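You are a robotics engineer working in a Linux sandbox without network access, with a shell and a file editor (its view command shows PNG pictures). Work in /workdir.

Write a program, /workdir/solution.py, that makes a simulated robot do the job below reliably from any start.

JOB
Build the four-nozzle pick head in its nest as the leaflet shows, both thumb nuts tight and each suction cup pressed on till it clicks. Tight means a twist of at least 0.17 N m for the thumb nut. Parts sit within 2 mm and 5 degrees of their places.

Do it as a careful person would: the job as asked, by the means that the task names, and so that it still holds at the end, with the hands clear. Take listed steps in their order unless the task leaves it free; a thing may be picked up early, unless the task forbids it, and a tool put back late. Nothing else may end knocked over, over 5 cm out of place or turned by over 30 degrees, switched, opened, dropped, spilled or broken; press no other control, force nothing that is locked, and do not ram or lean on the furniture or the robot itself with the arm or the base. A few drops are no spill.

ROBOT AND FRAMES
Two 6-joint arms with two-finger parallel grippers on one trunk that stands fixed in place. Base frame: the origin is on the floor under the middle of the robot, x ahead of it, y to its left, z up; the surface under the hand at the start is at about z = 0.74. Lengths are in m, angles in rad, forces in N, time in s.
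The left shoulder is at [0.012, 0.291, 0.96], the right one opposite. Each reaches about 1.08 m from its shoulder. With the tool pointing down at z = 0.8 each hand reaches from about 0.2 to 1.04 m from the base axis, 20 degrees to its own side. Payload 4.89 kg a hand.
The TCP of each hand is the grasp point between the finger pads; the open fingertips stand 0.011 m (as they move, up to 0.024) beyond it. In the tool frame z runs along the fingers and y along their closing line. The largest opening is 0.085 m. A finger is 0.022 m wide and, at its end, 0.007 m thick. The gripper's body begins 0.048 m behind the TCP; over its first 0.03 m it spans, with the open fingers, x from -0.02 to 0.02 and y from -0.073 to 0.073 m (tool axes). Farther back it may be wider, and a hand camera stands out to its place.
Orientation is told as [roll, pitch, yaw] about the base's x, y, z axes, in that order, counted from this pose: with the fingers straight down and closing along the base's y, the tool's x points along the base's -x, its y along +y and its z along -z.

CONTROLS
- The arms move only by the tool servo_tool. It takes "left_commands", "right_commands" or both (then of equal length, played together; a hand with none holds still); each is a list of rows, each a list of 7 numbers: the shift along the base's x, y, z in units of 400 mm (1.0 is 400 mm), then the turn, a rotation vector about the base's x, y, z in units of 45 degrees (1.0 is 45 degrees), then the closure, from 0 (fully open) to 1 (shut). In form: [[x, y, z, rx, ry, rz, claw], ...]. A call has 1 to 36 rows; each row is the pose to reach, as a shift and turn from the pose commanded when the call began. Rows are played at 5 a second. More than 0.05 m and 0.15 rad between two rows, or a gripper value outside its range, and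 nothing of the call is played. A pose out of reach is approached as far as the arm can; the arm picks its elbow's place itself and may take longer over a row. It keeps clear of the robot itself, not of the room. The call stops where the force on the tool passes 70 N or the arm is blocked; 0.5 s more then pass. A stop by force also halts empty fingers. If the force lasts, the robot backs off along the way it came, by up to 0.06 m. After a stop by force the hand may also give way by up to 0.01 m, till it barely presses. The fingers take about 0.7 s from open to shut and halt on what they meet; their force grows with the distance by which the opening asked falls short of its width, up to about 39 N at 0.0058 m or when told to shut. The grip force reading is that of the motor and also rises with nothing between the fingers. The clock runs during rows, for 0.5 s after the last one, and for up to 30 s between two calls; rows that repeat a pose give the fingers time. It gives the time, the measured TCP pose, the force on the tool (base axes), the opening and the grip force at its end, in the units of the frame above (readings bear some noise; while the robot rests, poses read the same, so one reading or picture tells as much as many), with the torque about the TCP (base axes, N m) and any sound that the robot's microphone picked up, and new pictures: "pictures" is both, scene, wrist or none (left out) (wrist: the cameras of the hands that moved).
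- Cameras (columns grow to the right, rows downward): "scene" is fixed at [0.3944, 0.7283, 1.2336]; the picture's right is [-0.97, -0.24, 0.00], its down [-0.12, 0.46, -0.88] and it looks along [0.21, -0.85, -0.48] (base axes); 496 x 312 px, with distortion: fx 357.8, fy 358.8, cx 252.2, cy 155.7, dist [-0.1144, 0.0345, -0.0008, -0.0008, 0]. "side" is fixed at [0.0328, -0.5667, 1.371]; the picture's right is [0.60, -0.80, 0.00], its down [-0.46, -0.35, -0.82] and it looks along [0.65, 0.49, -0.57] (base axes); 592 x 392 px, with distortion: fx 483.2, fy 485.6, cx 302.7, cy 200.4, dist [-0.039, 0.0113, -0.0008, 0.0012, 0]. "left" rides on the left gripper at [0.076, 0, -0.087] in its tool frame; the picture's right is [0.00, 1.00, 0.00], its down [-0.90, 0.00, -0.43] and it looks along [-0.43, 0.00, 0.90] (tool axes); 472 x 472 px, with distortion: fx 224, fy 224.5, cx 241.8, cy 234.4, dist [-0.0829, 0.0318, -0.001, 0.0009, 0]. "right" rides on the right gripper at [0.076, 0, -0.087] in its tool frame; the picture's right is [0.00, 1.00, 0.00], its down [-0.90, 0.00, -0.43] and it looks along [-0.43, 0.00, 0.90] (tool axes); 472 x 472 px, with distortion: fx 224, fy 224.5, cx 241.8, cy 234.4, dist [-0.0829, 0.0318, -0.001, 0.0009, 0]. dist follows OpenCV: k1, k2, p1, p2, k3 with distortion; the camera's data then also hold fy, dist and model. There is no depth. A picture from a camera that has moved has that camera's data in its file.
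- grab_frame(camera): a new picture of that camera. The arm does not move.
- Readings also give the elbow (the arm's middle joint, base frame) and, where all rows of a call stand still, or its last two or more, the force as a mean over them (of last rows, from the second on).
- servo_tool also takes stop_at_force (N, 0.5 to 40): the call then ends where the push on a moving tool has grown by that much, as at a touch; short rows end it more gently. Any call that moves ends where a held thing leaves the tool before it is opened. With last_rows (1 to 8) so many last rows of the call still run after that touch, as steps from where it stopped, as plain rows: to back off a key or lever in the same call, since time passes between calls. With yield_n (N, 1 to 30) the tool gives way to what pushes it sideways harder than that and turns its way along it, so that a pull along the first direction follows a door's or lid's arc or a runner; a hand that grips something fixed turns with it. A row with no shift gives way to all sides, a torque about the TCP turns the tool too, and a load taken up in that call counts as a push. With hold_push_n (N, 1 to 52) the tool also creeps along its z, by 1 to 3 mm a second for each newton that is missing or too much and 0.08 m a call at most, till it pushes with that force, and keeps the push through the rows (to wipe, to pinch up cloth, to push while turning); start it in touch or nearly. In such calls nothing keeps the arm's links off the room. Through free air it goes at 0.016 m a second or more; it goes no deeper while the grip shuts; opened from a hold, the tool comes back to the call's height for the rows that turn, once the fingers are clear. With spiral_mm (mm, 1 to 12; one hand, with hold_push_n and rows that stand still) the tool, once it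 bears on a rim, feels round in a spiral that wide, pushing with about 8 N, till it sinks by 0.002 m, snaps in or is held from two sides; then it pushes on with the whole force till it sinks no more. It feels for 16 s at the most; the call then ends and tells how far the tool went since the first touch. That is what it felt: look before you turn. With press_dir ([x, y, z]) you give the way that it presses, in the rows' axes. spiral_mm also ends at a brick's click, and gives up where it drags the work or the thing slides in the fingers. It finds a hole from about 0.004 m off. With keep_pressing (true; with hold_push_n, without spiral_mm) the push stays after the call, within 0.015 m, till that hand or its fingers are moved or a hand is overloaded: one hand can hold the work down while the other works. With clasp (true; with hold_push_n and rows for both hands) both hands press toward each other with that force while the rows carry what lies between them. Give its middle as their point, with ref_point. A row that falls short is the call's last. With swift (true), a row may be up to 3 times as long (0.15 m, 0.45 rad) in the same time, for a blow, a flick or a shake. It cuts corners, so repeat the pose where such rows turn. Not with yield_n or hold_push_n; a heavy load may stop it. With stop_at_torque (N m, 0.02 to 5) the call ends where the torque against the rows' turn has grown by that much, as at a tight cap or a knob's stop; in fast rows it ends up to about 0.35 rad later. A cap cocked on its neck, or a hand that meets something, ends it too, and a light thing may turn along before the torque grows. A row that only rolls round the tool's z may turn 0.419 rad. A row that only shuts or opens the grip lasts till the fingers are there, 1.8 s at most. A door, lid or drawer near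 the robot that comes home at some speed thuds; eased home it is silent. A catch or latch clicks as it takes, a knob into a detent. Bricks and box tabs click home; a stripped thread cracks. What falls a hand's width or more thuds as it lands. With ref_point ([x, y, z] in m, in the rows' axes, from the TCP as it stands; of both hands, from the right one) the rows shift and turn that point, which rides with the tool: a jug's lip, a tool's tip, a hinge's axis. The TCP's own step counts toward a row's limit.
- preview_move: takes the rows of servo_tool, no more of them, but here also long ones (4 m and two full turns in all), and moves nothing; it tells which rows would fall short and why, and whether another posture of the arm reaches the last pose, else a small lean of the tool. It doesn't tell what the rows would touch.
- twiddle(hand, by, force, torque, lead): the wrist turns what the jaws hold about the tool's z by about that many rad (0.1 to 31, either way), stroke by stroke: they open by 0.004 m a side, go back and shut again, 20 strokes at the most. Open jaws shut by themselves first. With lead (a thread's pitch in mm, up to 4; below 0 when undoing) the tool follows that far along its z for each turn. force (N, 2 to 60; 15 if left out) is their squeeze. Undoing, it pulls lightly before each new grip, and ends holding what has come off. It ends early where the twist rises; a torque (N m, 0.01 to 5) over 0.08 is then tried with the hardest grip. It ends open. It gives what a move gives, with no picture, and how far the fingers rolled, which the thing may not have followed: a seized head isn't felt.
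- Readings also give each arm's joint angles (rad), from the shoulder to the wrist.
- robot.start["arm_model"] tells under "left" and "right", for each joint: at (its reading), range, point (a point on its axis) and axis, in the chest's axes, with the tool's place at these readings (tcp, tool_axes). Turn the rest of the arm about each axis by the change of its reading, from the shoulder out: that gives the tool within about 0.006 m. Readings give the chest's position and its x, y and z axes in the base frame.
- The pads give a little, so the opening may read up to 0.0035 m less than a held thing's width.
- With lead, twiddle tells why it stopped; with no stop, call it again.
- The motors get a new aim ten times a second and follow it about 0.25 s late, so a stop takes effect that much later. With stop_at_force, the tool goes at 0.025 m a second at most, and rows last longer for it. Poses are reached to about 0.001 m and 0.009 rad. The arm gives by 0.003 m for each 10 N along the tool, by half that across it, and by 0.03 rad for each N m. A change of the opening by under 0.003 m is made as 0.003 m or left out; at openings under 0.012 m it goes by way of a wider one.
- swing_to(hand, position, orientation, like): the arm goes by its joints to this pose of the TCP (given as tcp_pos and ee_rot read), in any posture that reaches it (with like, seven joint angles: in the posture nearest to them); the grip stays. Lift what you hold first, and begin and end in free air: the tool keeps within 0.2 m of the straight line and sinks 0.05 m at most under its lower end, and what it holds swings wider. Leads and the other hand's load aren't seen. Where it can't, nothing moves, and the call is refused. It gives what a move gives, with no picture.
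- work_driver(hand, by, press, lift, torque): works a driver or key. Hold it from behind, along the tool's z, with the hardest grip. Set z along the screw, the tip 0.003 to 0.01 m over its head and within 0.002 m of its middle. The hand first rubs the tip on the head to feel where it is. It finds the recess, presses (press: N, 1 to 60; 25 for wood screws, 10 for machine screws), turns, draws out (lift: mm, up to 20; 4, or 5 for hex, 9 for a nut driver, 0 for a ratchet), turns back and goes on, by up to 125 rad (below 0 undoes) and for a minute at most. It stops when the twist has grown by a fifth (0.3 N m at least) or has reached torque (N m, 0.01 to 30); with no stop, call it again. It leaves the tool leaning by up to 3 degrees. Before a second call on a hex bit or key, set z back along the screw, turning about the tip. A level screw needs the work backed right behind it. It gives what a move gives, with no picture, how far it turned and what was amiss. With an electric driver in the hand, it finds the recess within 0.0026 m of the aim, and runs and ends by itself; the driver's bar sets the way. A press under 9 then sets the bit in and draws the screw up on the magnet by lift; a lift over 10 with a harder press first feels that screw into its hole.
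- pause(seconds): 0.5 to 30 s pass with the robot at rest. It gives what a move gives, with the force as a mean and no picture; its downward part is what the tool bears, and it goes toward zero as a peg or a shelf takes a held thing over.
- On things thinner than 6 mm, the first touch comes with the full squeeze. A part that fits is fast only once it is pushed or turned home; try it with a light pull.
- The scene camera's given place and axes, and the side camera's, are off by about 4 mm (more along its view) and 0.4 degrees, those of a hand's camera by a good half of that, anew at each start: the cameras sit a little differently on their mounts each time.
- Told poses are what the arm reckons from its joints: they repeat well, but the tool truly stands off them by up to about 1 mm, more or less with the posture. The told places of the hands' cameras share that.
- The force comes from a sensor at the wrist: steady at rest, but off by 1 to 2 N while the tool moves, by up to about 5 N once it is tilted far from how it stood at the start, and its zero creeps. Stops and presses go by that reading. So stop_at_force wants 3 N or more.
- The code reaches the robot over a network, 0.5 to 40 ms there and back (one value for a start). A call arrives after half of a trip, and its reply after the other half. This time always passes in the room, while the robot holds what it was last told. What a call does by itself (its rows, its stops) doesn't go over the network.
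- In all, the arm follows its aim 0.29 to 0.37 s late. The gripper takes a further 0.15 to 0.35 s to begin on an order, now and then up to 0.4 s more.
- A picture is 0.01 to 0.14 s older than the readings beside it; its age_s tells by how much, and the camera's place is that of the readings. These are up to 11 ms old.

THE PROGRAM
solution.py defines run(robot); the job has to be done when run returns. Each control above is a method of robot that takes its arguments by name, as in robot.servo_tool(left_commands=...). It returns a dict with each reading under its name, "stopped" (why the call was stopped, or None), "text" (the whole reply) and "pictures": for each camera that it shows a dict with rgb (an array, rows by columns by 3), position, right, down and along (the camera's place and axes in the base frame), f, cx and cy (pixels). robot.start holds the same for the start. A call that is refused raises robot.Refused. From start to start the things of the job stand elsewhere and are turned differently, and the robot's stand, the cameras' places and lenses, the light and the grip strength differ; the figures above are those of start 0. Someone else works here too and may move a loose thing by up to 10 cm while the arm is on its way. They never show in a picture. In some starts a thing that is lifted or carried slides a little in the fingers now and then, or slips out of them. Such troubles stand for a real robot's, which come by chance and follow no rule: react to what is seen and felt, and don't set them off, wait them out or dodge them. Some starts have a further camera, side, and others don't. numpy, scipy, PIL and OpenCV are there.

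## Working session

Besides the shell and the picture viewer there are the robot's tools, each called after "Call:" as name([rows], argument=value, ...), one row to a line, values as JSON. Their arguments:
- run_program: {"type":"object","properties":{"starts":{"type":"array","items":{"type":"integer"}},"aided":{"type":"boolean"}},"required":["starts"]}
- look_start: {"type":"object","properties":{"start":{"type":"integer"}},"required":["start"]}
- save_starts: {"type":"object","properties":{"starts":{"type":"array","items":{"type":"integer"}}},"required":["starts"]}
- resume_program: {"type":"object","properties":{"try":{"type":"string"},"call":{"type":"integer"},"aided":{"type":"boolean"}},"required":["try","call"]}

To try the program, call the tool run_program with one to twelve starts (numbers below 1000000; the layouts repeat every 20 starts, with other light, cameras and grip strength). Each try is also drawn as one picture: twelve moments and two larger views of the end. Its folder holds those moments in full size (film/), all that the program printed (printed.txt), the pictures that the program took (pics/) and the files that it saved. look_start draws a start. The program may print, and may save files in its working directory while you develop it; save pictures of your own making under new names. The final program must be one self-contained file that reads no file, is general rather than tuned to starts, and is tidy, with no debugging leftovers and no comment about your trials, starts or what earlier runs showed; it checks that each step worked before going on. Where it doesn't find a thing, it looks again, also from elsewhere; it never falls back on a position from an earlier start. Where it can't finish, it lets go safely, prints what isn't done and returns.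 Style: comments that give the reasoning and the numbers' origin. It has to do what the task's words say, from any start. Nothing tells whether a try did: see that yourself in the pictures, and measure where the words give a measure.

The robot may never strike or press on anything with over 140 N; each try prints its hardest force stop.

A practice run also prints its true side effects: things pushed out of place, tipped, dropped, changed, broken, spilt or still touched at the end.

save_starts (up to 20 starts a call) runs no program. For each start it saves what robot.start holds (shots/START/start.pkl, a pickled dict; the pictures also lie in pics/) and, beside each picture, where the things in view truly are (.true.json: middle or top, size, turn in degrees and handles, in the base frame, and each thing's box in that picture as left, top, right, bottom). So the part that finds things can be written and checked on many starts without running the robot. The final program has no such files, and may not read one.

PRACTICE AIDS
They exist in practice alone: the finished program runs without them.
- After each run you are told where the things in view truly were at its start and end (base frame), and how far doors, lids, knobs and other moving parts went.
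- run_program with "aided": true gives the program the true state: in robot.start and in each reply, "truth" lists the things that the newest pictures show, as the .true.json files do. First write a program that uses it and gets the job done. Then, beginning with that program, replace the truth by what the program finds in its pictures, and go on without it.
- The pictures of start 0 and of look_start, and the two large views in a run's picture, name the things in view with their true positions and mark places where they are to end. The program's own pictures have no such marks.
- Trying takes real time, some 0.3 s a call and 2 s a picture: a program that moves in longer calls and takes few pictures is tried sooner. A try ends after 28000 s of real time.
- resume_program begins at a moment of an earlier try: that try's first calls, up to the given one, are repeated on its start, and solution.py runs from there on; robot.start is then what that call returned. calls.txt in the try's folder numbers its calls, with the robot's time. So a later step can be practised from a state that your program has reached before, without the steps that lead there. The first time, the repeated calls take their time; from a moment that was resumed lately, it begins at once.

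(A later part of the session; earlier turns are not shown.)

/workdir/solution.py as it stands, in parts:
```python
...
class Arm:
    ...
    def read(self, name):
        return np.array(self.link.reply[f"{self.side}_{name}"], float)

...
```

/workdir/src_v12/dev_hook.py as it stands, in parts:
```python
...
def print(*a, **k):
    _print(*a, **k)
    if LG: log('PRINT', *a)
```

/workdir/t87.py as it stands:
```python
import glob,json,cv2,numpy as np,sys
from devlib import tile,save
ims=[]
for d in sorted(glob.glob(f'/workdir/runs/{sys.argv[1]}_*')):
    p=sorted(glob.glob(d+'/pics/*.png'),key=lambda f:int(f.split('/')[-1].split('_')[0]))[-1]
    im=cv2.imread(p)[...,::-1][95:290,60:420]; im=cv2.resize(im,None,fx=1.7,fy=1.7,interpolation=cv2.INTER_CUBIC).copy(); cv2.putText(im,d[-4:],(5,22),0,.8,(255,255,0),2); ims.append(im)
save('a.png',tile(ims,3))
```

View /workdir/v/a.png

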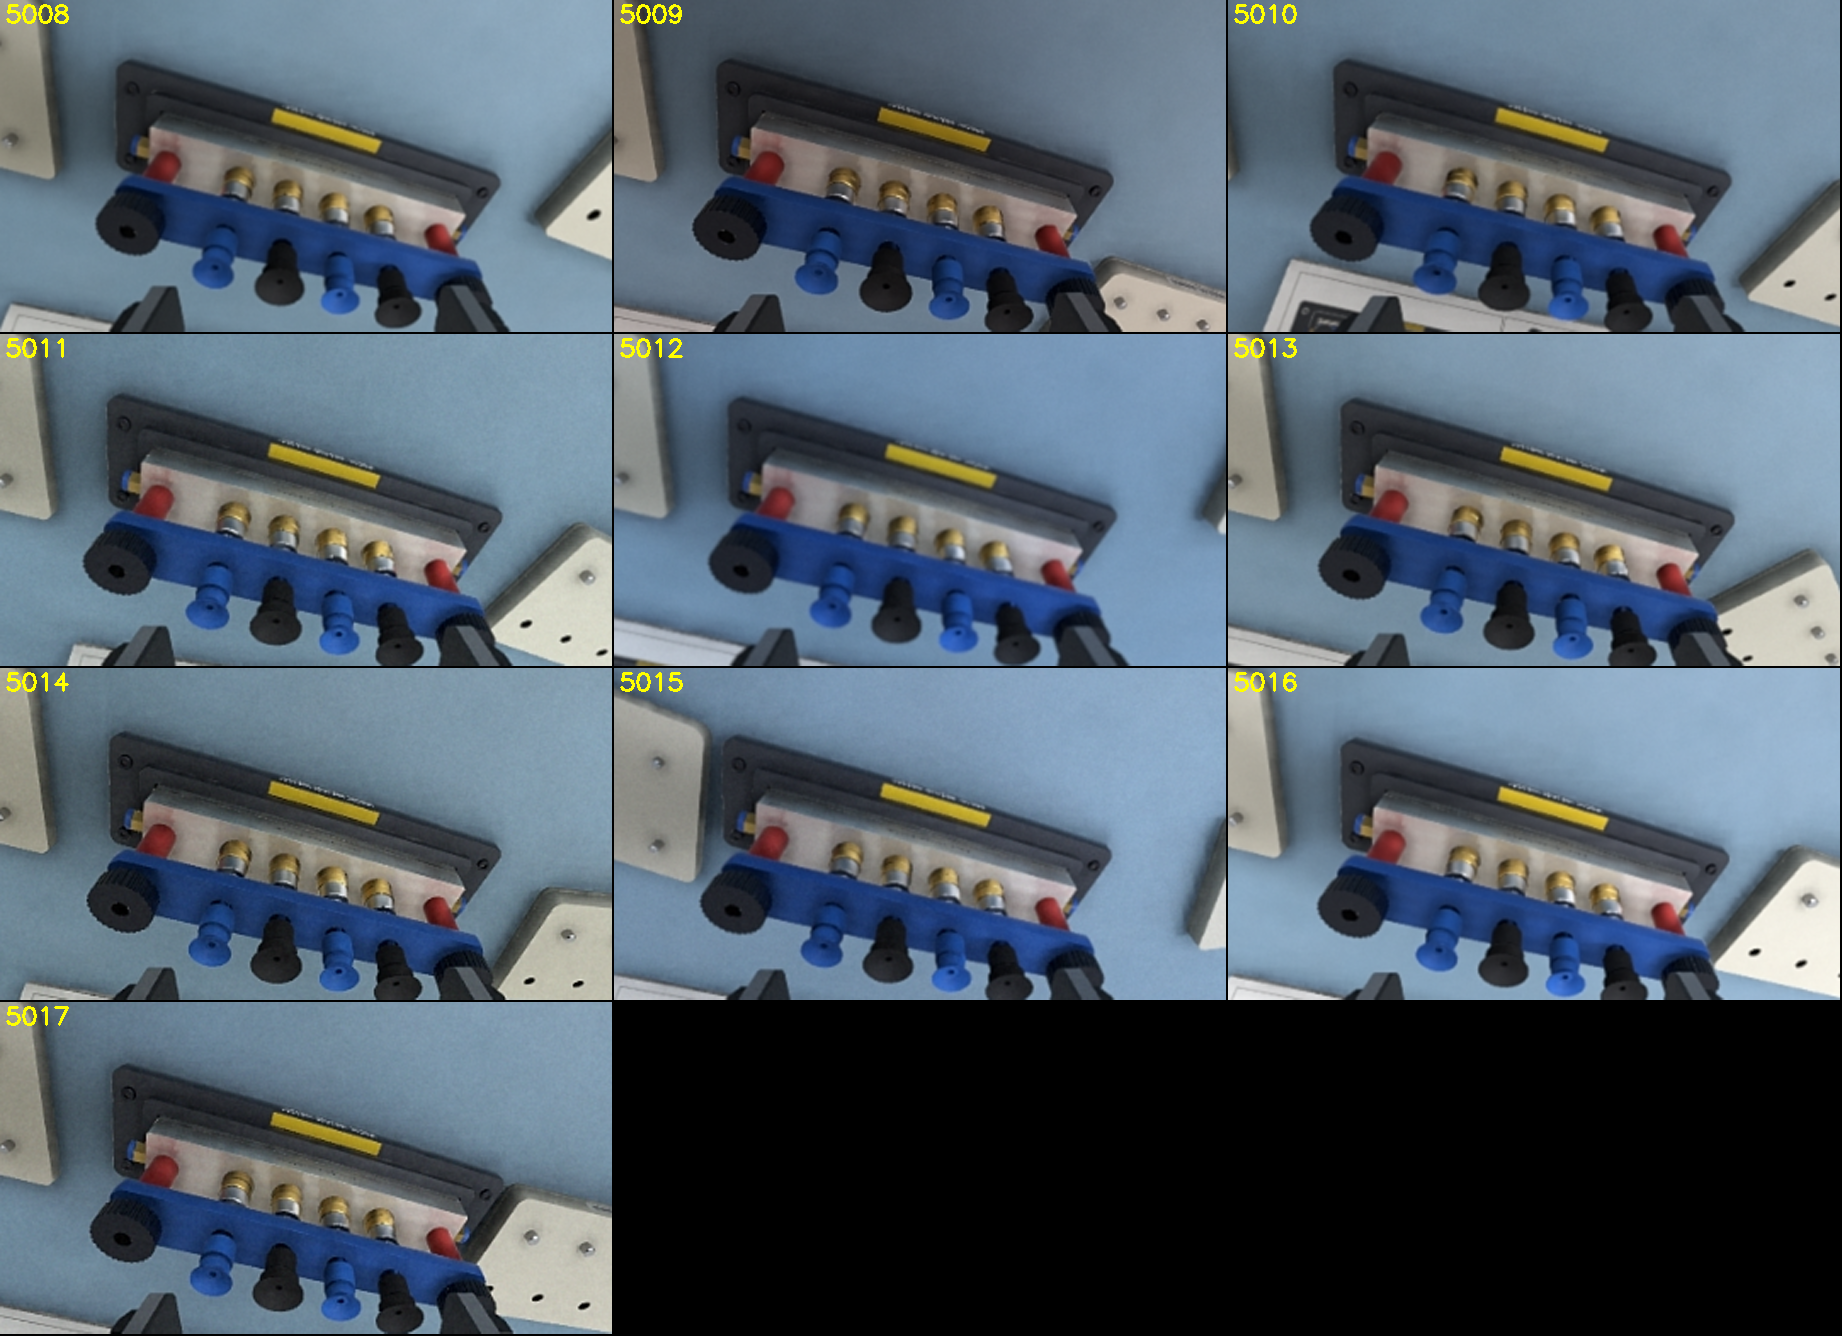

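Call:
run_program(starts=[5018,5019,5020,5021,5022,5023,5024,5025,5026,5027])

```text
start 5018: the program ran to its end; ended at 918 s after 360 calls; force stops 0; side effects: none; picture: runs/037_start5018/film.png
truly, at the start (base frame, m): manifold block middle [0.764, -0.016, 0.777], turned 87.0 degrees; guide bush middle [0.621, 0.117, 0.753], turned 53.0 degrees; nozzle shaft middle [0.729, 0.289, 0.777], turned -60.0 degrees; guide bush middle [0.531, 0.271, 0.753], turned 158.0 degrees; nozzle shaft middle [0.75, 0.253, 0.777], turned -60.0 degrees; guide bush middle [0.579, -0.032, 0.753], turned -94.0 degrees; nozzle shaft middle [0.771, 0.216, 0.777], turned -60.0 degrees; guide bush middle [0.561, 0.324, 0.753], turned 172.0 degrees; nozzle shaft middle [0.791, 0.18, 0.777], turned -60.0 degrees; spacer sleeve middle [0.76, -0.273, 0.757], turned -83.0 degrees; spacer sleeve middle [0.557, -0.287, 0.767], turned -73.0 degrees; keeper bar middle [0.416, -0.052, 0.744], turned 83.0 degrees; suction cup middle [0.816, -0.064, 0.751], turned -21.0 degrees; suction cup middle [0.518, 0.007, 0.751], turned -133.0 degrees; suction cup middle [0.645, -0.087, 0.761], turned -128.0 degrees; suction cup middle [0.753, -0.172, 0.751], turned -93.0 degrees
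truly, at the end (base frame, m): manifold block middle [0.655, -0.01, 0.787], turned 90.0 degrees; guide bush middle [0.655, 0.029, 0.773], turned 54.0 degrees; nozzle shaft middle [0.655, -0.048, 0.797], turned -60.0 degrees; guide bush middle [0.655, -0.023, 0.773], turned 166.0 degrees; nozzle shaft middle [0.656, -0.023, 0.797], turned -60.0 degrees; guide bush middle [0.655, 0.004, 0.773], turned -94.0 degrees; nozzle shaft middle [0.655, 0.004, 0.797], turned -60.0 degrees; guide bush middle [0.655, -0.048, 0.773], turned 172.0 degrees; nozzle shaft middle [0.656, 0.029, 0.797], turned -60.0 degrees; spacer sleeve middle [0.655, 0.066, 0.791], turned -83.0 degrees; spacer sleeve middle [0.655, -0.086, 0.791], turned -74.0 degrees; keeper bar middle [0.656, -0.009, 0.812], turned 90.0 degrees; suction cup middle [0.656, 0.029, 0.832], turned -19.0 degrees; suction cup middle [0.655, 0.004, 0.831], turned -133.0 degrees; suction cup middle [0.656, -0.023, 0.831], turned -145.0 degrees; suction cup middle [0.655, -0.048, 0.831], turned -93.0 degrees
the black cup is not where it was; trying again
the right hand was stopped: stopped in row 6 (right hand): the held thing left the tool; the commanded pose is now the measured one; trying again
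The pick head is built.

start 5019: the program ran to its end; ended at 758 s after 271 calls; force stops 0; side effects: none; picture: runs/037_start5019/film.png
truly, at the start (base frame, m): manifold block middle [0.834, -0.042, 0.777], turned -94.0 degrees; guide bush middle [0.587, 0.22, 0.753], turned -145.0 degrees; nozzle shaft middle [0.776, 0.272, 0.777], turned -108.0 degrees; guide bush middle [0.616, 0.17, 0.753], turned -113.0 degrees; nozzle shaft middle [0.764, 0.232, 0.777], turned -108.0 degrees; guide bush middle [0.763, -0.065, 0.753], turned 10.0 degrees; nozzle shaft middle [0.751, 0.192, 0.777], turned -108.0 degrees; guide bush middle [0.867, 0.113, 0.753], turned 48.0 degrees; nozzle shaft middle [0.738, 0.152, 0.777], turned -108.0 degrees; spacer sleeve middle [0.547, -0.199, 0.757], turned -83.0 degrees; spacer sleeve middle [0.623, -0.184, 0.757], turned 166.0 degrees; keeper bar middle [0.502, -0.088, 0.744], turned 13.0 degrees; suction cup middle [0.563, -0.077, 0.759], turned 72.0 degrees; suction cup middle [0.863, -0.213, 0.751], turned 56.0 degrees; suction cup middle [0.767, 0.054, 0.751], turned -164.0 degrees; suction cup middle [0.735, -0.317, 0.76], turned 7.0 degrees
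truly, at the end (base frame, m): manifold block middle [0.705, -0.01, 0.787], turned -90.0 degrees; guide bush middle [0.705, -0.049, 0.773], turned -145.0 degrees; nozzle shaft middle [0.706, -0.049, 0.797], turned -108.0 degrees; guide bush middle [0.705, 0.003, 0.773], turned -113.0 degrees; nozzle shaft middle [0.706, -0.023, 0.797], turned -107.0 degrees; guide bush middle [0.705, 0.029, 0.773], turned 26.0 degrees; nozzle shaft middle [0.705, 0.003, 0.797], turned -107.0 degrees; guide bush middle [0.705, -0.023, 0.773], turned 48.0 degrees; nozzle shaft middle [0.705, 0.029, 0.797], turned -107.0 degrees; spacer sleeve middle [0.706, -0.086, 0.791], turned -83.0 degrees; spacer sleeve middle [0.705, 0.066, 0.791], turned 166.0 degrees; keeper bar middle [0.705, -0.01, 0.812], turned 90.0 degrees; suction cup middle [0.706, -0.023, 0.832], turned 73.0 degrees; suction cup middle [0.705, 0.003, 0.831], turned 56.0 degrees; suction cup middle [0.705, 0.029, 0.831], turned -105.0 degrees; suction cup middle [0.706, -0.049, 0.831], turned -2.0 degrees
The pick head is built.

start 5020: the program ran to its end; ended at 1109 s after 471 calls; force stops 0; side effects: none; picture: runs/037_start5020/film.png
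truly, at the start (base frame, m): manifold block middle [0.7, -0.219, 0.777], turned 92.0 degrees; guide bush middle [0.446, -0.06, 0.761], turned -105.0 degrees; nozzle shaft middle [0.706, 0.21, 0.777], turned -83.0 degrees; guide bush middle [0.601, -0.133, 0.758], turned -90.0 degrees; nozzle shaft middle [0.711, 0.168, 0.777], turned -83.0 degrees; guide bush middle [0.659, 0.308, 0.753], turned -163.0 degrees; nozzle shaft middle [0.716, 0.126, 0.777], turned -83.0 degrees; guide bush middle [0.602, -0.026, 0.758], turned -88.0 degrees; nozzle shaft middle [0.722, 0.085, 0.777], turned -83.0 degrees; spacer sleeve middle [0.457, -0.209, 0.757], turned -48.0 degrees; spacer sleeve middle [0.737, -0.083, 0.757], turned -39.0 degrees; keeper bar middle [0.43, -0.07, 0.744], turned -145.0 degrees; suction cup middle [0.592, -0.223, 0.76], turned -5.0 degrees; suction cup middle [0.527, -0.23, 0.751], turned 167.0 degrees; suction cup middle [0.76, -0.214, 0.751], turned 105.0 degrees; suction cup middle [0.751, -0.16, 0.751], turned 62.0 degrees
truly, at the end (base frame, m): manifold block middle [0.605, -0.06, 0.787], turned 90.0 degrees; guide bush middle [0.605, -0.099, 0.773], turned -81.0 degrees; nozzle shaft middle [0.605, -0.099, 0.797], turned -83.0 degrees; guide bush middle [0.605, -0.073, 0.773], turned -124.0 degrees; nozzle shaft middle [0.605, -0.073, 0.797], turned -83.0 degrees; guide bush middle [0.605, -0.047, 0.773], turned -164.0 degrees; nozzle shaft middle [0.605, -0.047, 0.797], turned -72.0 degrees; guide bush middle [0.605, -0.021, 0.773], turned -36.0 degrees; nozzle shaft middle [0.605, -0.021, 0.797], turned -83.0 degrees; spacer sleeve middle [0.604, -0.136, 0.791], turned -48.0 degrees; spacer sleeve middle [0.605, 0.016, 0.791],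 turned -39.0 degrees; keeper bar middle [0.605, -0.06, 0.812], turned -90.0 degrees; suction cup middle [0.605, -0.021, 0.831], turned -6.0 degrees; suction cup middle [0.605, -0.099, 0.831], turned 167.0 degrees; suction cup middle [0.605, -0.073, 0.831], turned 105.0 degrees; suction cup middle [0.605, -0.047, 0.831], turned 62.0 degrees
the right hand was stopped: stopped in row 7 (right hand): the held thing left the tool; the commanded pose is now the measured one; trying again
the shaft is not plain to see in its place; trying again
the right hand was stopped: stopped in row 11 (right hand): the held thing left the tool; the commanded pose is now the measured one; trying again
the right hand was stopped: stopped in row 20 (right hand): the held thing left the tool; the commanded pose is now the measured one; trying again
the nut slipped out of the fingers; trying again
The pick head is built.

start 5021: the program ran to its end; ended at 912 s after 362 calls; force stops 0; side effects: none; picture: runs/037_start5021/film.png
truly, at the start (base frame, m): manifold block middle [0.722, 0.112, 0.777], turned 68.0 degrees; guide bush middle [0.537, 0.278, 0.753], turned -136.0 degrees; nozzle shaft middle [0.631, 0.335, 0.777], turned -90.0 degrees; guide bush middle [0.651, 0.089, 0.748], turned -93.0 degrees; nozzle shaft middle [0.631, 0.293, 0.777], turned -90.0 degrees; guide bush middle [0.437, 0.116, 0.753], turned 54.0 degrees; nozzle shaft middle [0.631, 0.251, 0.777], turned -90.0 degrees; guide bush middle [0.612, -0.172, 0.758], turned 131.0 degrees; nozzle shaft middle [0.631, 0.209, 0.777], turned -90.0 degrees; spacer sleeve middle [0.537, 0.13, 0.757], turned -152.0 degrees; spacer sleeve middle [0.378, -0.116, 0.757], turned 22.0 degrees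; keeper bar middle [0.511, 0.268, 0.744], turned 79.0 degrees; suction cup middle [0.608, 0.048, 0.761], turned -169.0 degrees; suction cup middle [0.532, -0.055, 0.751], turned 46.0 degrees; suction cup middle [0.425, 0.015, 0.751], turned -61.0 degrees; suction cup middle [0.661, -0.153, 0.747], turned -76.0 degrees
truly, at the end (base frame, m): manifold block middle [0.605, 0.04, 0.787], turned 90.0 degrees; guide bush middle [0.605, 0.053, 0.773], turned -58.0 degrees; nozzle shaft middle [0.605, 0.001, 0.797], turned -90.0 degrees; guide bush middle [0.605, 0.027, 0.773], turned -27.0 degrees; nozzle shaft middle [0.606, 0.027, 0.797], turned -89.0 degrees; guide bush middle [0.605, 0.079, 0.773], turned 56.0 degrees; nozzle shaft middle [0.605, 0.053, 0.797], turned -89.0 degrees; guide bush middle [0.605, 0.001, 0.773], turned 166.0 degrees; nozzle shaft middle [0.605, 0.079, 0.797], turned -89.0 degrees; spacer sleeve middle [0.605, 0.116, 0.791], turned -152.0 degrees; spacer sleeve middle [0.605, -0.036, 0.791], turned 22.0 degrees; keeper bar middle [0.605, 0.04, 0.812], turned 90.0 degrees; suction cup middle [0.606, 0.027, 0.832], turned -168.0 degrees; suction cup middle [0.605, 0.053, 0.831], turned 76.0 degrees; suction cup middle [0.605, 0.079, 0.831], turned -62.0 degrees; suction cup middle [0.605, 0.001, 0.831], turned -168.0 degrees
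The pick head is built.

start 5022: the program ran to its end; ended at 888 s after 325 calls; force stops 0; side effects: none; picture: runs/037_start5022/film.png
truly, at the start (base frame, m): manifold block middle [0.774, 0.022, 0.777], turned 110.0 degrees; guide bush middle [0.747, 0.311, 0.753], turned 179.0 degrees; nozzle shaft middle [0.642, 0.329, 0.777], turned -88.0 degrees; guide bush middle [0.483, 0.119, 0.753], turned -76.0 degrees; nozzle shaft middle [0.643, 0.288, 0.777], turned -88.0 degrees; guide bush middle [0.519, 0.272, 0.753], turned 117.0 degrees; nozzle shaft middle [0.644, 0.246, 0.777], turned -88.0 degrees; guide bush middle [0.658, 0.384, 0.753], turned 73.0 degrees; nozzle shaft middle [0.646, 0.204, 0.777], turned -88.0 degrees; spacer sleeve middle [0.492, -0.342, 0.757], turned 65.0 degrees; spacer sleeve middle [0.819, -0.189, 0.757], turned 39.0 degrees; keeper bar middle [0.499, -0.068, 0.744], turned 165.0 degrees; suction cup middle [0.78, -0.31, 0.751], turned -20.0 degrees; suction cup middle [0.576, -0.005, 0.751], turned 133.0 degrees; suction cup middle [0.605, 0.048, 0.748], turned 88.0 degrees; suction cup middle [0.535, 0.04, 0.751], turned -174.0 degrees
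truly, at the end (base frame, m): manifold block middle [0.655, 0.04, 0.787], turned 90.0 degrees; guide bush middle [0.655, 0.027, 0.773], turned 177.0 degrees; nozzle shaft middle [0.655, 0.001, 0.797], turned -89.0 degrees; guide bush middle [0.656, 0.079, 0.773], turned -77.0 degrees; nozzle shaft middle [0.655, 0.027, 0.797], turned -89.0 degrees; guide bush middle [0.655, 0.053, 0.773], turned 117.0 degrees; nozzle shaft middle [0.656, 0.053, 0.797], turned -89.0 degrees; guide bush middle [0.655, 0.001, 0.773], turned 73.0 degrees; nozzle shaft middle [0.655, 0.079, 0.797], turned -89.0 degrees; spacer sleeve middle [0.655, -0.036, 0.791], turned 65.0 degrees; spacer sleeve middle [0.655, 0.116, 0.791], turned 39.0 degrees; keeper bar middle [0.655, 0.04, 0.812], turned 90.0 degrees; suction cup middle [0.655, 0.079, 0.831], turned -19.0 degrees; suction cup middle [0.655, 0.001, 0.831], turned -73.0 degrees; suction cup middle [0.655, 0.027, 0.831], turned 109.0 degrees; suction cup middle [0.656, 0.053, 0.831], turned -173.0 degrees
the blue cup is not where it was; trying again
The pick head is built.

start 5023: the program ran to its end; ended at 995 s after 371 calls; force stops 0; side effects: none; picture: runs/037_start5023/film.png
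truly, at the start (base frame, m): manifold block middle [0.74, 0.018, 0.777], turned -82.0 degrees; guide bush middle [0.549, 0.372, 0.753], turned -23.0 degrees; nozzle shaft middle [0.521, 0.206, 0.777], turned -95.0 degrees; guide bush middle [0.684, 0.111, 0.753], turned -71.0 degrees; nozzle shaft middle [0.518, 0.164, 0.777], turned -95.0 degrees; guide bush middle [0.464, 0.038, 0.748], turned 167.0 degrees; nozzle shaft middle [0.515, 0.122, 0.777], turned -95.0 degrees; guide bush middle [0.679, 0.365, 0.753], turned 149.0 degrees; nozzle shaft middle [0.511, 0.08, 0.777], turned -95.0 degrees; spacer sleeve middle [0.654, 0.058, 0.747], turned 93.0 degrees; spacer sleeve middle [0.567, -0.191, 0.767], turned 148.0 degrees; keeper bar middle [0.418, -0.197, 0.744], turned 78.0 degrees; suction cup middle [0.407, -0.246, 0.759], turned -92.0 degrees; suction cup middle [0.391, -0.338, 0.751], turned -147.0 degrees; suction cup middle [0.657, -0.379, 0.751], turned -165.0 degrees; suction cup middle [0.575, -0.12, 0.761], turned 24.0 degrees
truly, at the end (base frame, m): manifold block middle [0.605, -0.01, 0.787], turned -90.0 degrees; guide bush middle [0.605, -0.023, 0.773], turned -24.0 degrees; nozzle shaft middle [0.605, -0.023, 0.797], turned -101.0 degrees; guide bush middle [0.605, 0.029, 0.773], turned -72.0 degrees; nozzle shaft middle [0.605, -0.049, 0.797], turned -101.0 degrees; guide bush middle [0.605, -0.049, 0.773], turned -162.0 degrees; nozzle shaft middle [0.605, 0.003, 0.797], turned -105.0 degrees; guide bush middle [0.605, 0.003, 0.773], turned 149.0 degrees; nozzle shaft middle [0.605, 0.029, 0.797], turned -95.0 degrees; spacer sleeve middle [0.605, -0.086, 0.791], turned 95.0 degrees; spacer sleeve middle [0.605, 0.066, 0.791], turned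 148.0 degrees; keeper bar middle [0.605, -0.01, 0.812], turned 90.0 degrees; suction cup middle [0.605, 0.029, 0.831], turned -92.0 degrees; suction cup middle [0.605, -0.049, 0.831], turned -147.0 degrees; suction cup middle [0.605, -0.023, 0.831], turned -165.0 degrees; suction cup middle [0.605, 0.003, 0.831], turned 39.0 degrees
the shaft did not go home; trying again
the shaft is not plain to see in its place; trying again
the shaft is not where it was; trying again
The pick head is built.

start 5024: the program ran to its end; ended at 889 s after 329 calls; force stops 0; side effects: none; picture: runs/037_start5024/film.png
truly, at the start (base frame, m): manifold block middle [0.724, 0.021, 0.777], turned 112.0 degrees; guide bush middle [0.707, 0.206, 0.753], turned -179.0 degrees; nozzle shaft middle [0.631, 0.285, 0.777], turned -90.0 degrees; guide bush middle [0.6, 0.024, 0.763], turned -86.0 degrees; nozzle shaft middle [0.631, 0.243, 0.777], turned -90.0 degrees; guide bush middle [0.447, 0.065, 0.748], turned 11.0 degrees; nozzle shaft middle [0.631, 0.201, 0.777], turned -90.0 degrees; guide bush middle [0.674, 0.27, 0.753], turned -171.0 degrees; nozzle shaft middle [0.631, 0.159, 0.777], turned -90.0 degrees; spacer sleeve middle [0.717, -0.359, 0.757], turned 98.0 degrees; spacer sleeve middle [0.745, -0.108, 0.757], turned 83.0 degrees; keeper bar middle [0.423, 0.166, 0.744], turned 101.0 degrees; suction cup middle [0.457, -0.08, 0.751], turned -129.0 degrees; suction cup middle [0.674, -0.167, 0.747], turned -89.0 degrees; suction cup middle [0.398, -0.099, 0.751], turned 110.0 degrees; suction cup middle [0.682, -0.236, 0.751], turned -50.0 degrees
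truly, at the end (base frame, m): manifold block middle [0.605, -0.01, 0.787], turned 90.0 degrees; guide bush middle [0.605, 0.003, 0.773], turned -178.0 degrees; nozzle shaft middle [0.605, -0.049, 0.797], turned -90.0 degrees; guide bush middle [0.605, 0.029, 0.773], turned -85.0 degrees; nozzle shaft middle [0.605, -0.023, 0.797], turned -90.0 degrees; guide bush middle [0.605, -0.049, 0.773], turned -44.0 degrees; nozzle shaft middle [0.605, 0.003, 0.797], turned -90.0 degrees; guide bush middle [0.605, -0.023, 0.773], turned 113.0 degrees; nozzle shaft middle [0.605, 0.029, 0.797], turned -90.0 degrees; spacer sleeve middle [0.605, -0.086, 0.791], turned 97.0 degrees; spacer sleeve middle [0.605, 0.066, 0.791], turned 82.0 degrees; keeper bar middle [0.605, -0.01, 0.812], turned 90.0 degrees; suction cup middle [0.605, 0.029, 0.831], turned -130.0 degrees; suction cup middle [0.605, -0.049, 0.831], turned -105.0 degrees; suction cup middle [0.605, -0.023, 0.831], turned 109.0 degrees; suction cup middle [0.605, 0.003, 0.831], turned -49.0 degrees
the bush is not where it was; trying again
The pick head is built.

start 5025: the program ran to its end; ended at 897 s after 351 calls; force stops 0; side effects: none; picture: runs/037_start5025/film.png
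truly, at the start (base frame, m): manifold block middle [0.828, -0.111, 0.777], turned 82.0 degrees; guide bush middle [0.592, -0.035, 0.753], turned 33.0 degrees; nozzle shaft middle [0.684, 0.166, 0.777], turned -119.0 degrees; guide bush middle [0.534, -0.097, 0.753], turned 63.0 degrees; nozzle shaft middle [0.663, 0.13, 0.777], turned -119.0 degrees; guide bush middle [0.703, -0.084, 0.763], turned 135.0 degrees; nozzle shaft middle [0.643, 0.093, 0.777], turned -119.0 degrees; guide bush middle [0.859, 0.089, 0.753], turned 98.0 degrees; nozzle shaft middle [0.622, 0.056, 0.777], turned -119.0 degrees; spacer sleeve middle [0.57, -0.297, 0.757], turned 21.0 degrees; spacer sleeve middle [0.489, -0.286, 0.747], turned -82.0 degrees; keeper bar middle [0.521, -0.287, 0.744], turned -84.0 degrees; suction cup middle [0.577, -0.088, 0.751], turned 137.0 degrees; suction cup middle [0.617, -0.254, 0.751], turned 39.0 degrees; suction cup middle [0.841, 0.038, 0.751], turned -129.0 degrees; suction cup middle [0.705, -0.264, 0.76], turned 123.0 degrees
truly, at the end (base frame, m): manifold block middle [0.705, -0.06, 0.787], turned 90.0 degrees; guide bush middle [0.705, -0.021, 0.773], turned 33.0 degrees; nozzle shaft middle [0.705, -0.099, 0.797], turned -118.0 degrees; guide bush middle [0.705, -0.047, 0.773], turned 63.0 degrees; nozzle shaft middle [0.706, -0.073, 0.797], turned -119.0 degrees; guide bush middle [0.705, -0.073, 0.773], turned 135.0 degrees; nozzle shaft middle [0.705, -0.046, 0.797], turned -118.0 degrees; guide bush middle [0.705, -0.099, 0.773], turned 98.0 degrees; nozzle shaft middle [0.705, -0.021, 0.797], turned -120.0 degrees; spacer sleeve middle [0.705, 0.016, 0.791], turned 13.0 degrees; spacer sleeve middle [0.705, -0.136, 0.791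], turned -73.0 degrees; keeper bar middle [0.706, -0.06, 0.812], turned -90.0 degrees; suction cup middle [0.705, -0.021, 0.831], turned 136.0 degrees; suction cup middle [0.705, -0.099, 0.831], turned 40.0 degrees; suction cup middle [0.705, -0.073, 0.831], turned -130.0 degrees; suction cup middle [0.705, -0.046, 0.831], turned 123.0 degrees
the bush is not where it was; trying again
the right hand was stopped: stopped in row 10 (right hand): the held thing left the tool; the commanded pose is now the measured one; trying again
the right hand was stopped: stopped in row 7 (right hand): the held thing left the tool; the commanded pose is now the measured one; trying again
The pick head is built.

start 5026: the program ran to its end; ended at 920 s after 312 calls; force stops 0; side effects: none; picture: runs/037_start5026/film.png
truly, at the start (base frame, m): manifold block middle [0.73, 0.006, 0.777], turned -89.0 degrees; guide bush middle [0.57, 0.098, 0.748], turned -87.0 degrees; nozzle shaft middle [0.661, 0.247, 0.777], turned -87.0 degrees; guide bush middle [0.523, 0.045, 0.753], turned -90.0 degrees; nozzle shaft middle [0.664, 0.205, 0.777], turned -87.0 degrees; guide bush middle [0.5, -0.075, 0.753], turned -24.0 degrees; nozzle shaft middle [0.666, 0.163, 0.777], turned -87.0 degrees; guide bush middle [0.741, 0.208, 0.753], turned -165.0 degrees; nozzle shaft middle [0.668, 0.121, 0.777], turned -87.0 degrees; spacer sleeve middle [0.596, -0.285, 0.767], turned -49.0 degrees; spacer sleeve middle [0.662, -0.218, 0.757], turned -127.0 degrees; keeper bar middle [0.523, 0.185, 0.744], turned 98.0 degrees; suction cup middle [0.451, -0.118, 0.751], turned -96.0 degrees; suction cup middle [0.529, 0.007, 0.751], turned -96.0 degrees; suction cup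 middle [0.492, -0.116, 0.751], turned -128.0 degrees; suction cup middle [0.432, -0.169, 0.751], turned -47.0 degrees
truly, at the end (base frame, m): manifold block middle [0.605, -0.06, 0.787], turned -90.0 degrees; guide bush middle [0.605, -0.1, 0.773], turned -98.0 degrees; nozzle shaft middle [0.605, -0.099, 0.797], turned -87.0 degrees; guide bush middle [0.605, -0.021, 0.773], turned -91.0 degrees; nozzle shaft middle [0.605, -0.073, 0.797], turned -87.0 degrees; guide bush middle [0.605, -0.047, 0.773], turned -23.0 degrees; nozzle shaft middle [0.605, -0.047, 0.797], turned -87.0 degrees; guide bush middle [0.605, -0.073, 0.773], turned -165.0 degrees; nozzle shaft middle [0.605, -0.021, 0.797], turned -87.0 degrees; spacer sleeve middle [0.605, -0.136, 0.791], turned -49.0 degrees; spacer sleeve middle [0.605, 0.015, 0.791], turned -125.0 degrees; keeper bar middle [0.605, -0.061, 0.812], turned 90.0 degrees; suction cup middle [0.605, -0.073, 0.831], turned -97.0 degrees; suction cup middle [0.605, -0.047, 0.831], turned -140.0 degrees; suction cup middle [0.605, -0.021, 0.831], turned -130.0 degrees; suction cup middle [0.605, -0.099, 0.831], turned -47.0 degrees
the bush is not where it was; trying again
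The pick head is built.

start 5027: the program ran to its end; ended at 808 s after 265 calls; force stops 0; side effects: none; picture: runs/037_start5027/film.png
truly, at the start (base frame, m): manifold block middle [0.69, 0.052, 0.777], turned -114.0 degrees; guide bush middle [0.474, 0.166, 0.761], turned 10.0 degrees; nozzle shaft middle [0.635, 0.308, 0.777], turned -93.0 degrees; guide bush middle [0.669, 0.364, 0.753], turned 22.0 degrees; nozzle shaft middle [0.633, 0.266, 0.777], turned -93.0 degrees; guide bush middle [0.582, 0.399, 0.753], turned -99.0 degrees; nozzle shaft middle [0.631, 0.224, 0.777], turned -93.0 degrees; guide bush middle [0.49, -0.023, 0.753], turned 174.0 degrees; nozzle shaft middle [0.628, 0.182, 0.777], turned -93.0 degrees; spacer sleeve middle [0.761, -0.091, 0.757], turned -20.0 degrees; spacer sleeve middle [0.413, -0.106, 0.757], turned -80.0 degrees; keeper bar middle [0.394, 0.155, 0.744], turned 16.0 degrees; suction cup middle [0.698, -0.11, 0.751], turned 115.0 degrees; suction cup middle [0.494, -0.277, 0.751], turned 89.0 degrees; suction cup middle [0.784, -0.165, 0.751], turned 32.0 degrees; suction cup middle [0.419, -0.196, 0.751], turned -8.0 degrees
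truly, at the end (base frame, m): manifold block middle [0.605, 0.04, 0.787], turned -90.0 degrees; guide bush middle [0.605, 0.053, 0.773], turned 10.0 degrees; nozzle shaft middle [0.605, 0.001, 0.797], turned -93.0 degrees; guide bush middle [0.605, 0.027, 0.773], turned 21.0 degrees; nozzle shaft middle [0.605, 0.027, 0.797], turned -93.0 degrees; guide bush middle [0.605, 0.001, 0.773], turned -99.0 degrees; nozzle shaft middle [0.605, 0.053, 0.797], turned -94.0 degrees; guide bush middle [0.605, 0.079, 0.773], turned 174.0 degrees; nozzle shaft middle [0.605, 0.079, 0.797], turned -94.0 degrees; spacer sleeve middle [0.605, 0.116, 0.791], turned -21.0 degrees; spacer sleeve middle [0.605, -0.036, 0.791], turned -80.0 degrees; keeper bar middle [0.605, 0.04, 0.812], turned 90.0 degrees; suction cup middle [0.605, 0.079, 0.831], turned 115.0 degrees; suction cup middle [0.605, 0.001, 0.831], turned 62.0 degrees; suction cup middle [0.605, 0.027, 0.831], turned 32.0 degrees; suction cup middle [0.605, 0.053, 0.831], turned -10.0 degrees
The pick head is built.
```

```bash
cd /workdir && cmp solution.py sol_v12.py && echo same && python3 -c "import ast;ast.parse(open('solution.py').read());print('parses')" && grep -n "open(\|pickle\|truth\|imwrite\|\.save(" solution.py | head; python3 t87.py 037; ls -la v/a.png
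```

```text
same
parses
-rw-r--r-- 1 agent agent 2423869 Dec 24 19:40 v/a.png
```

View /workdir/v/a.png

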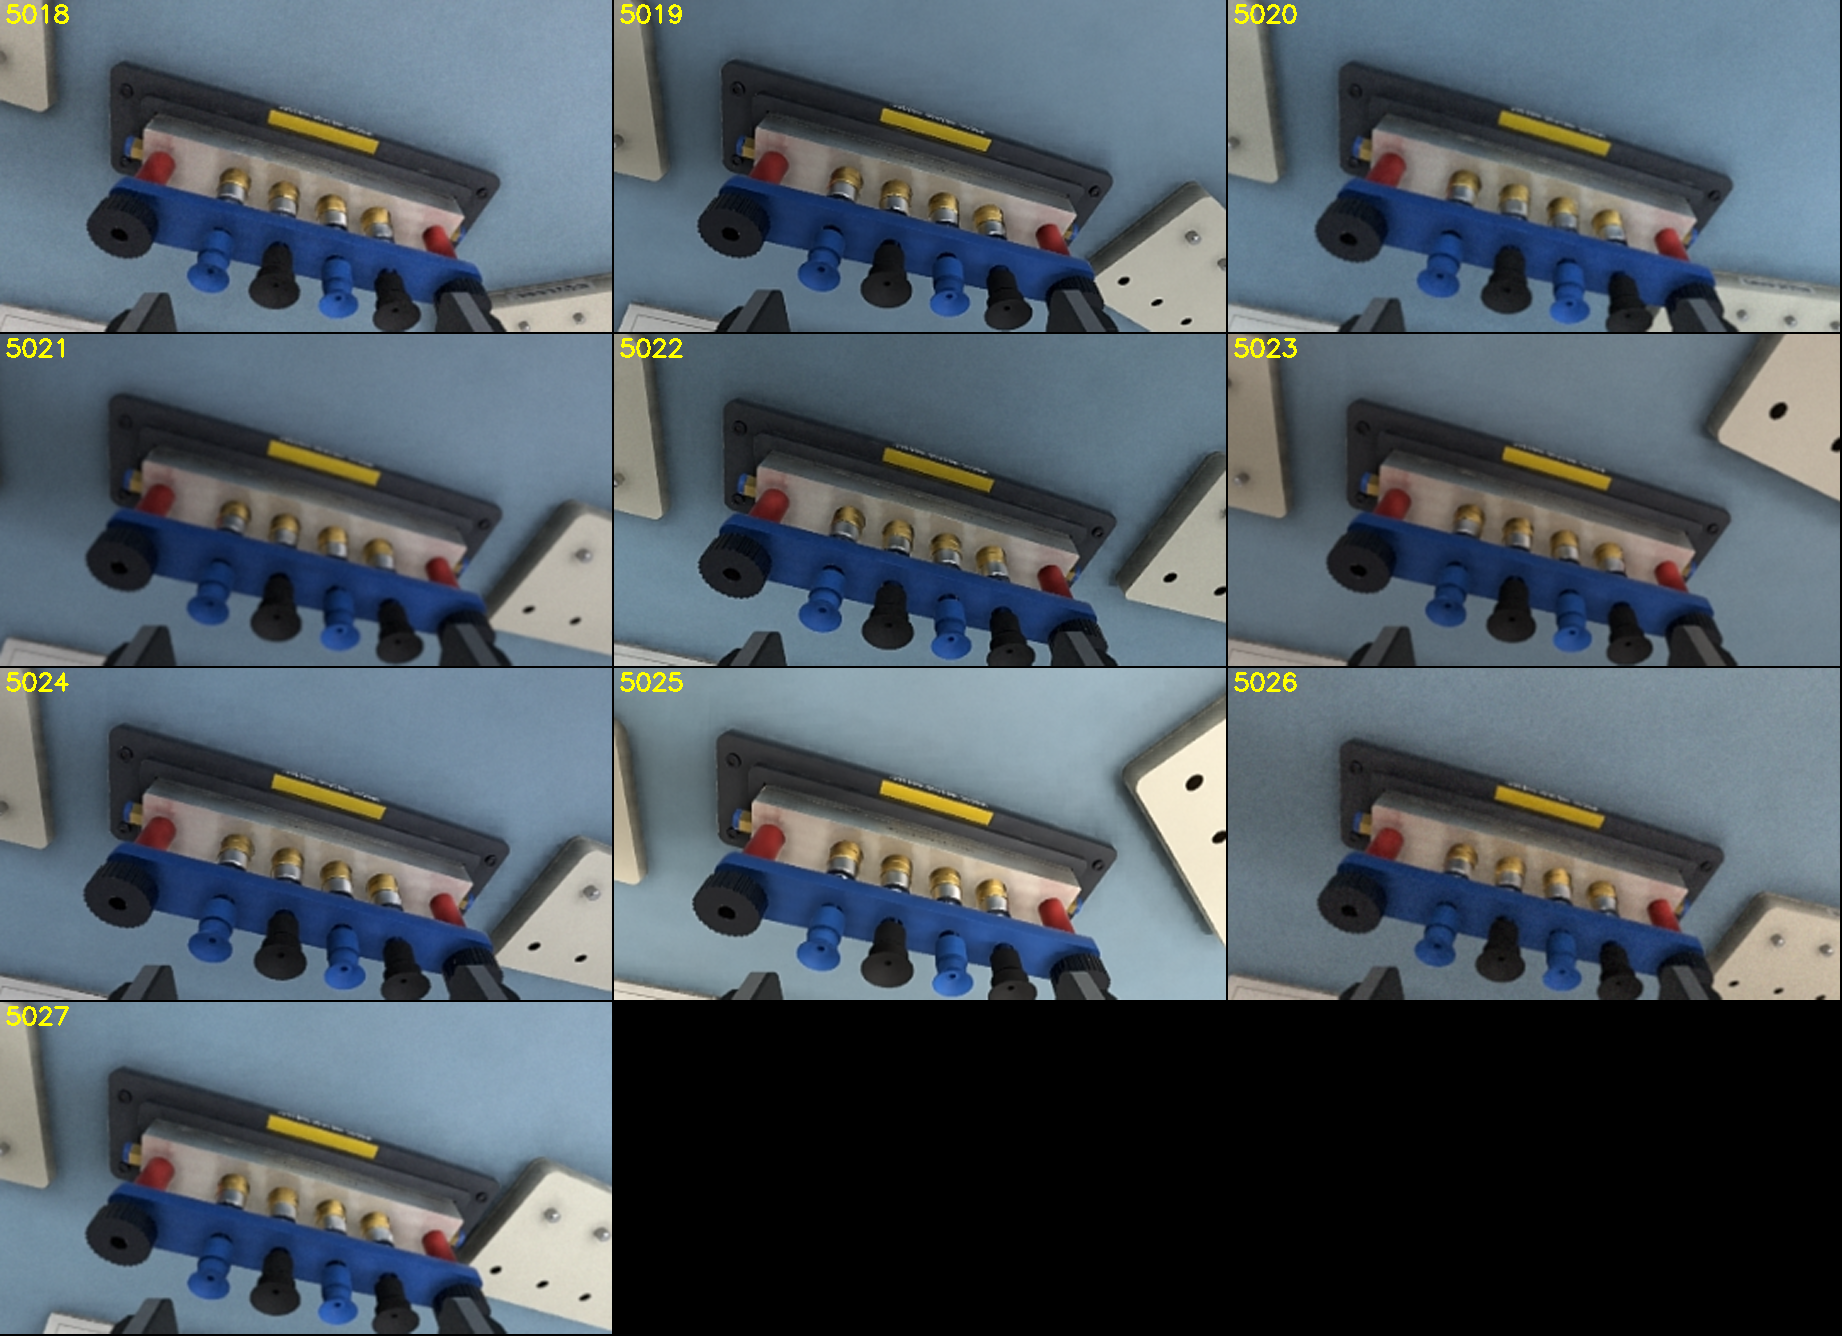

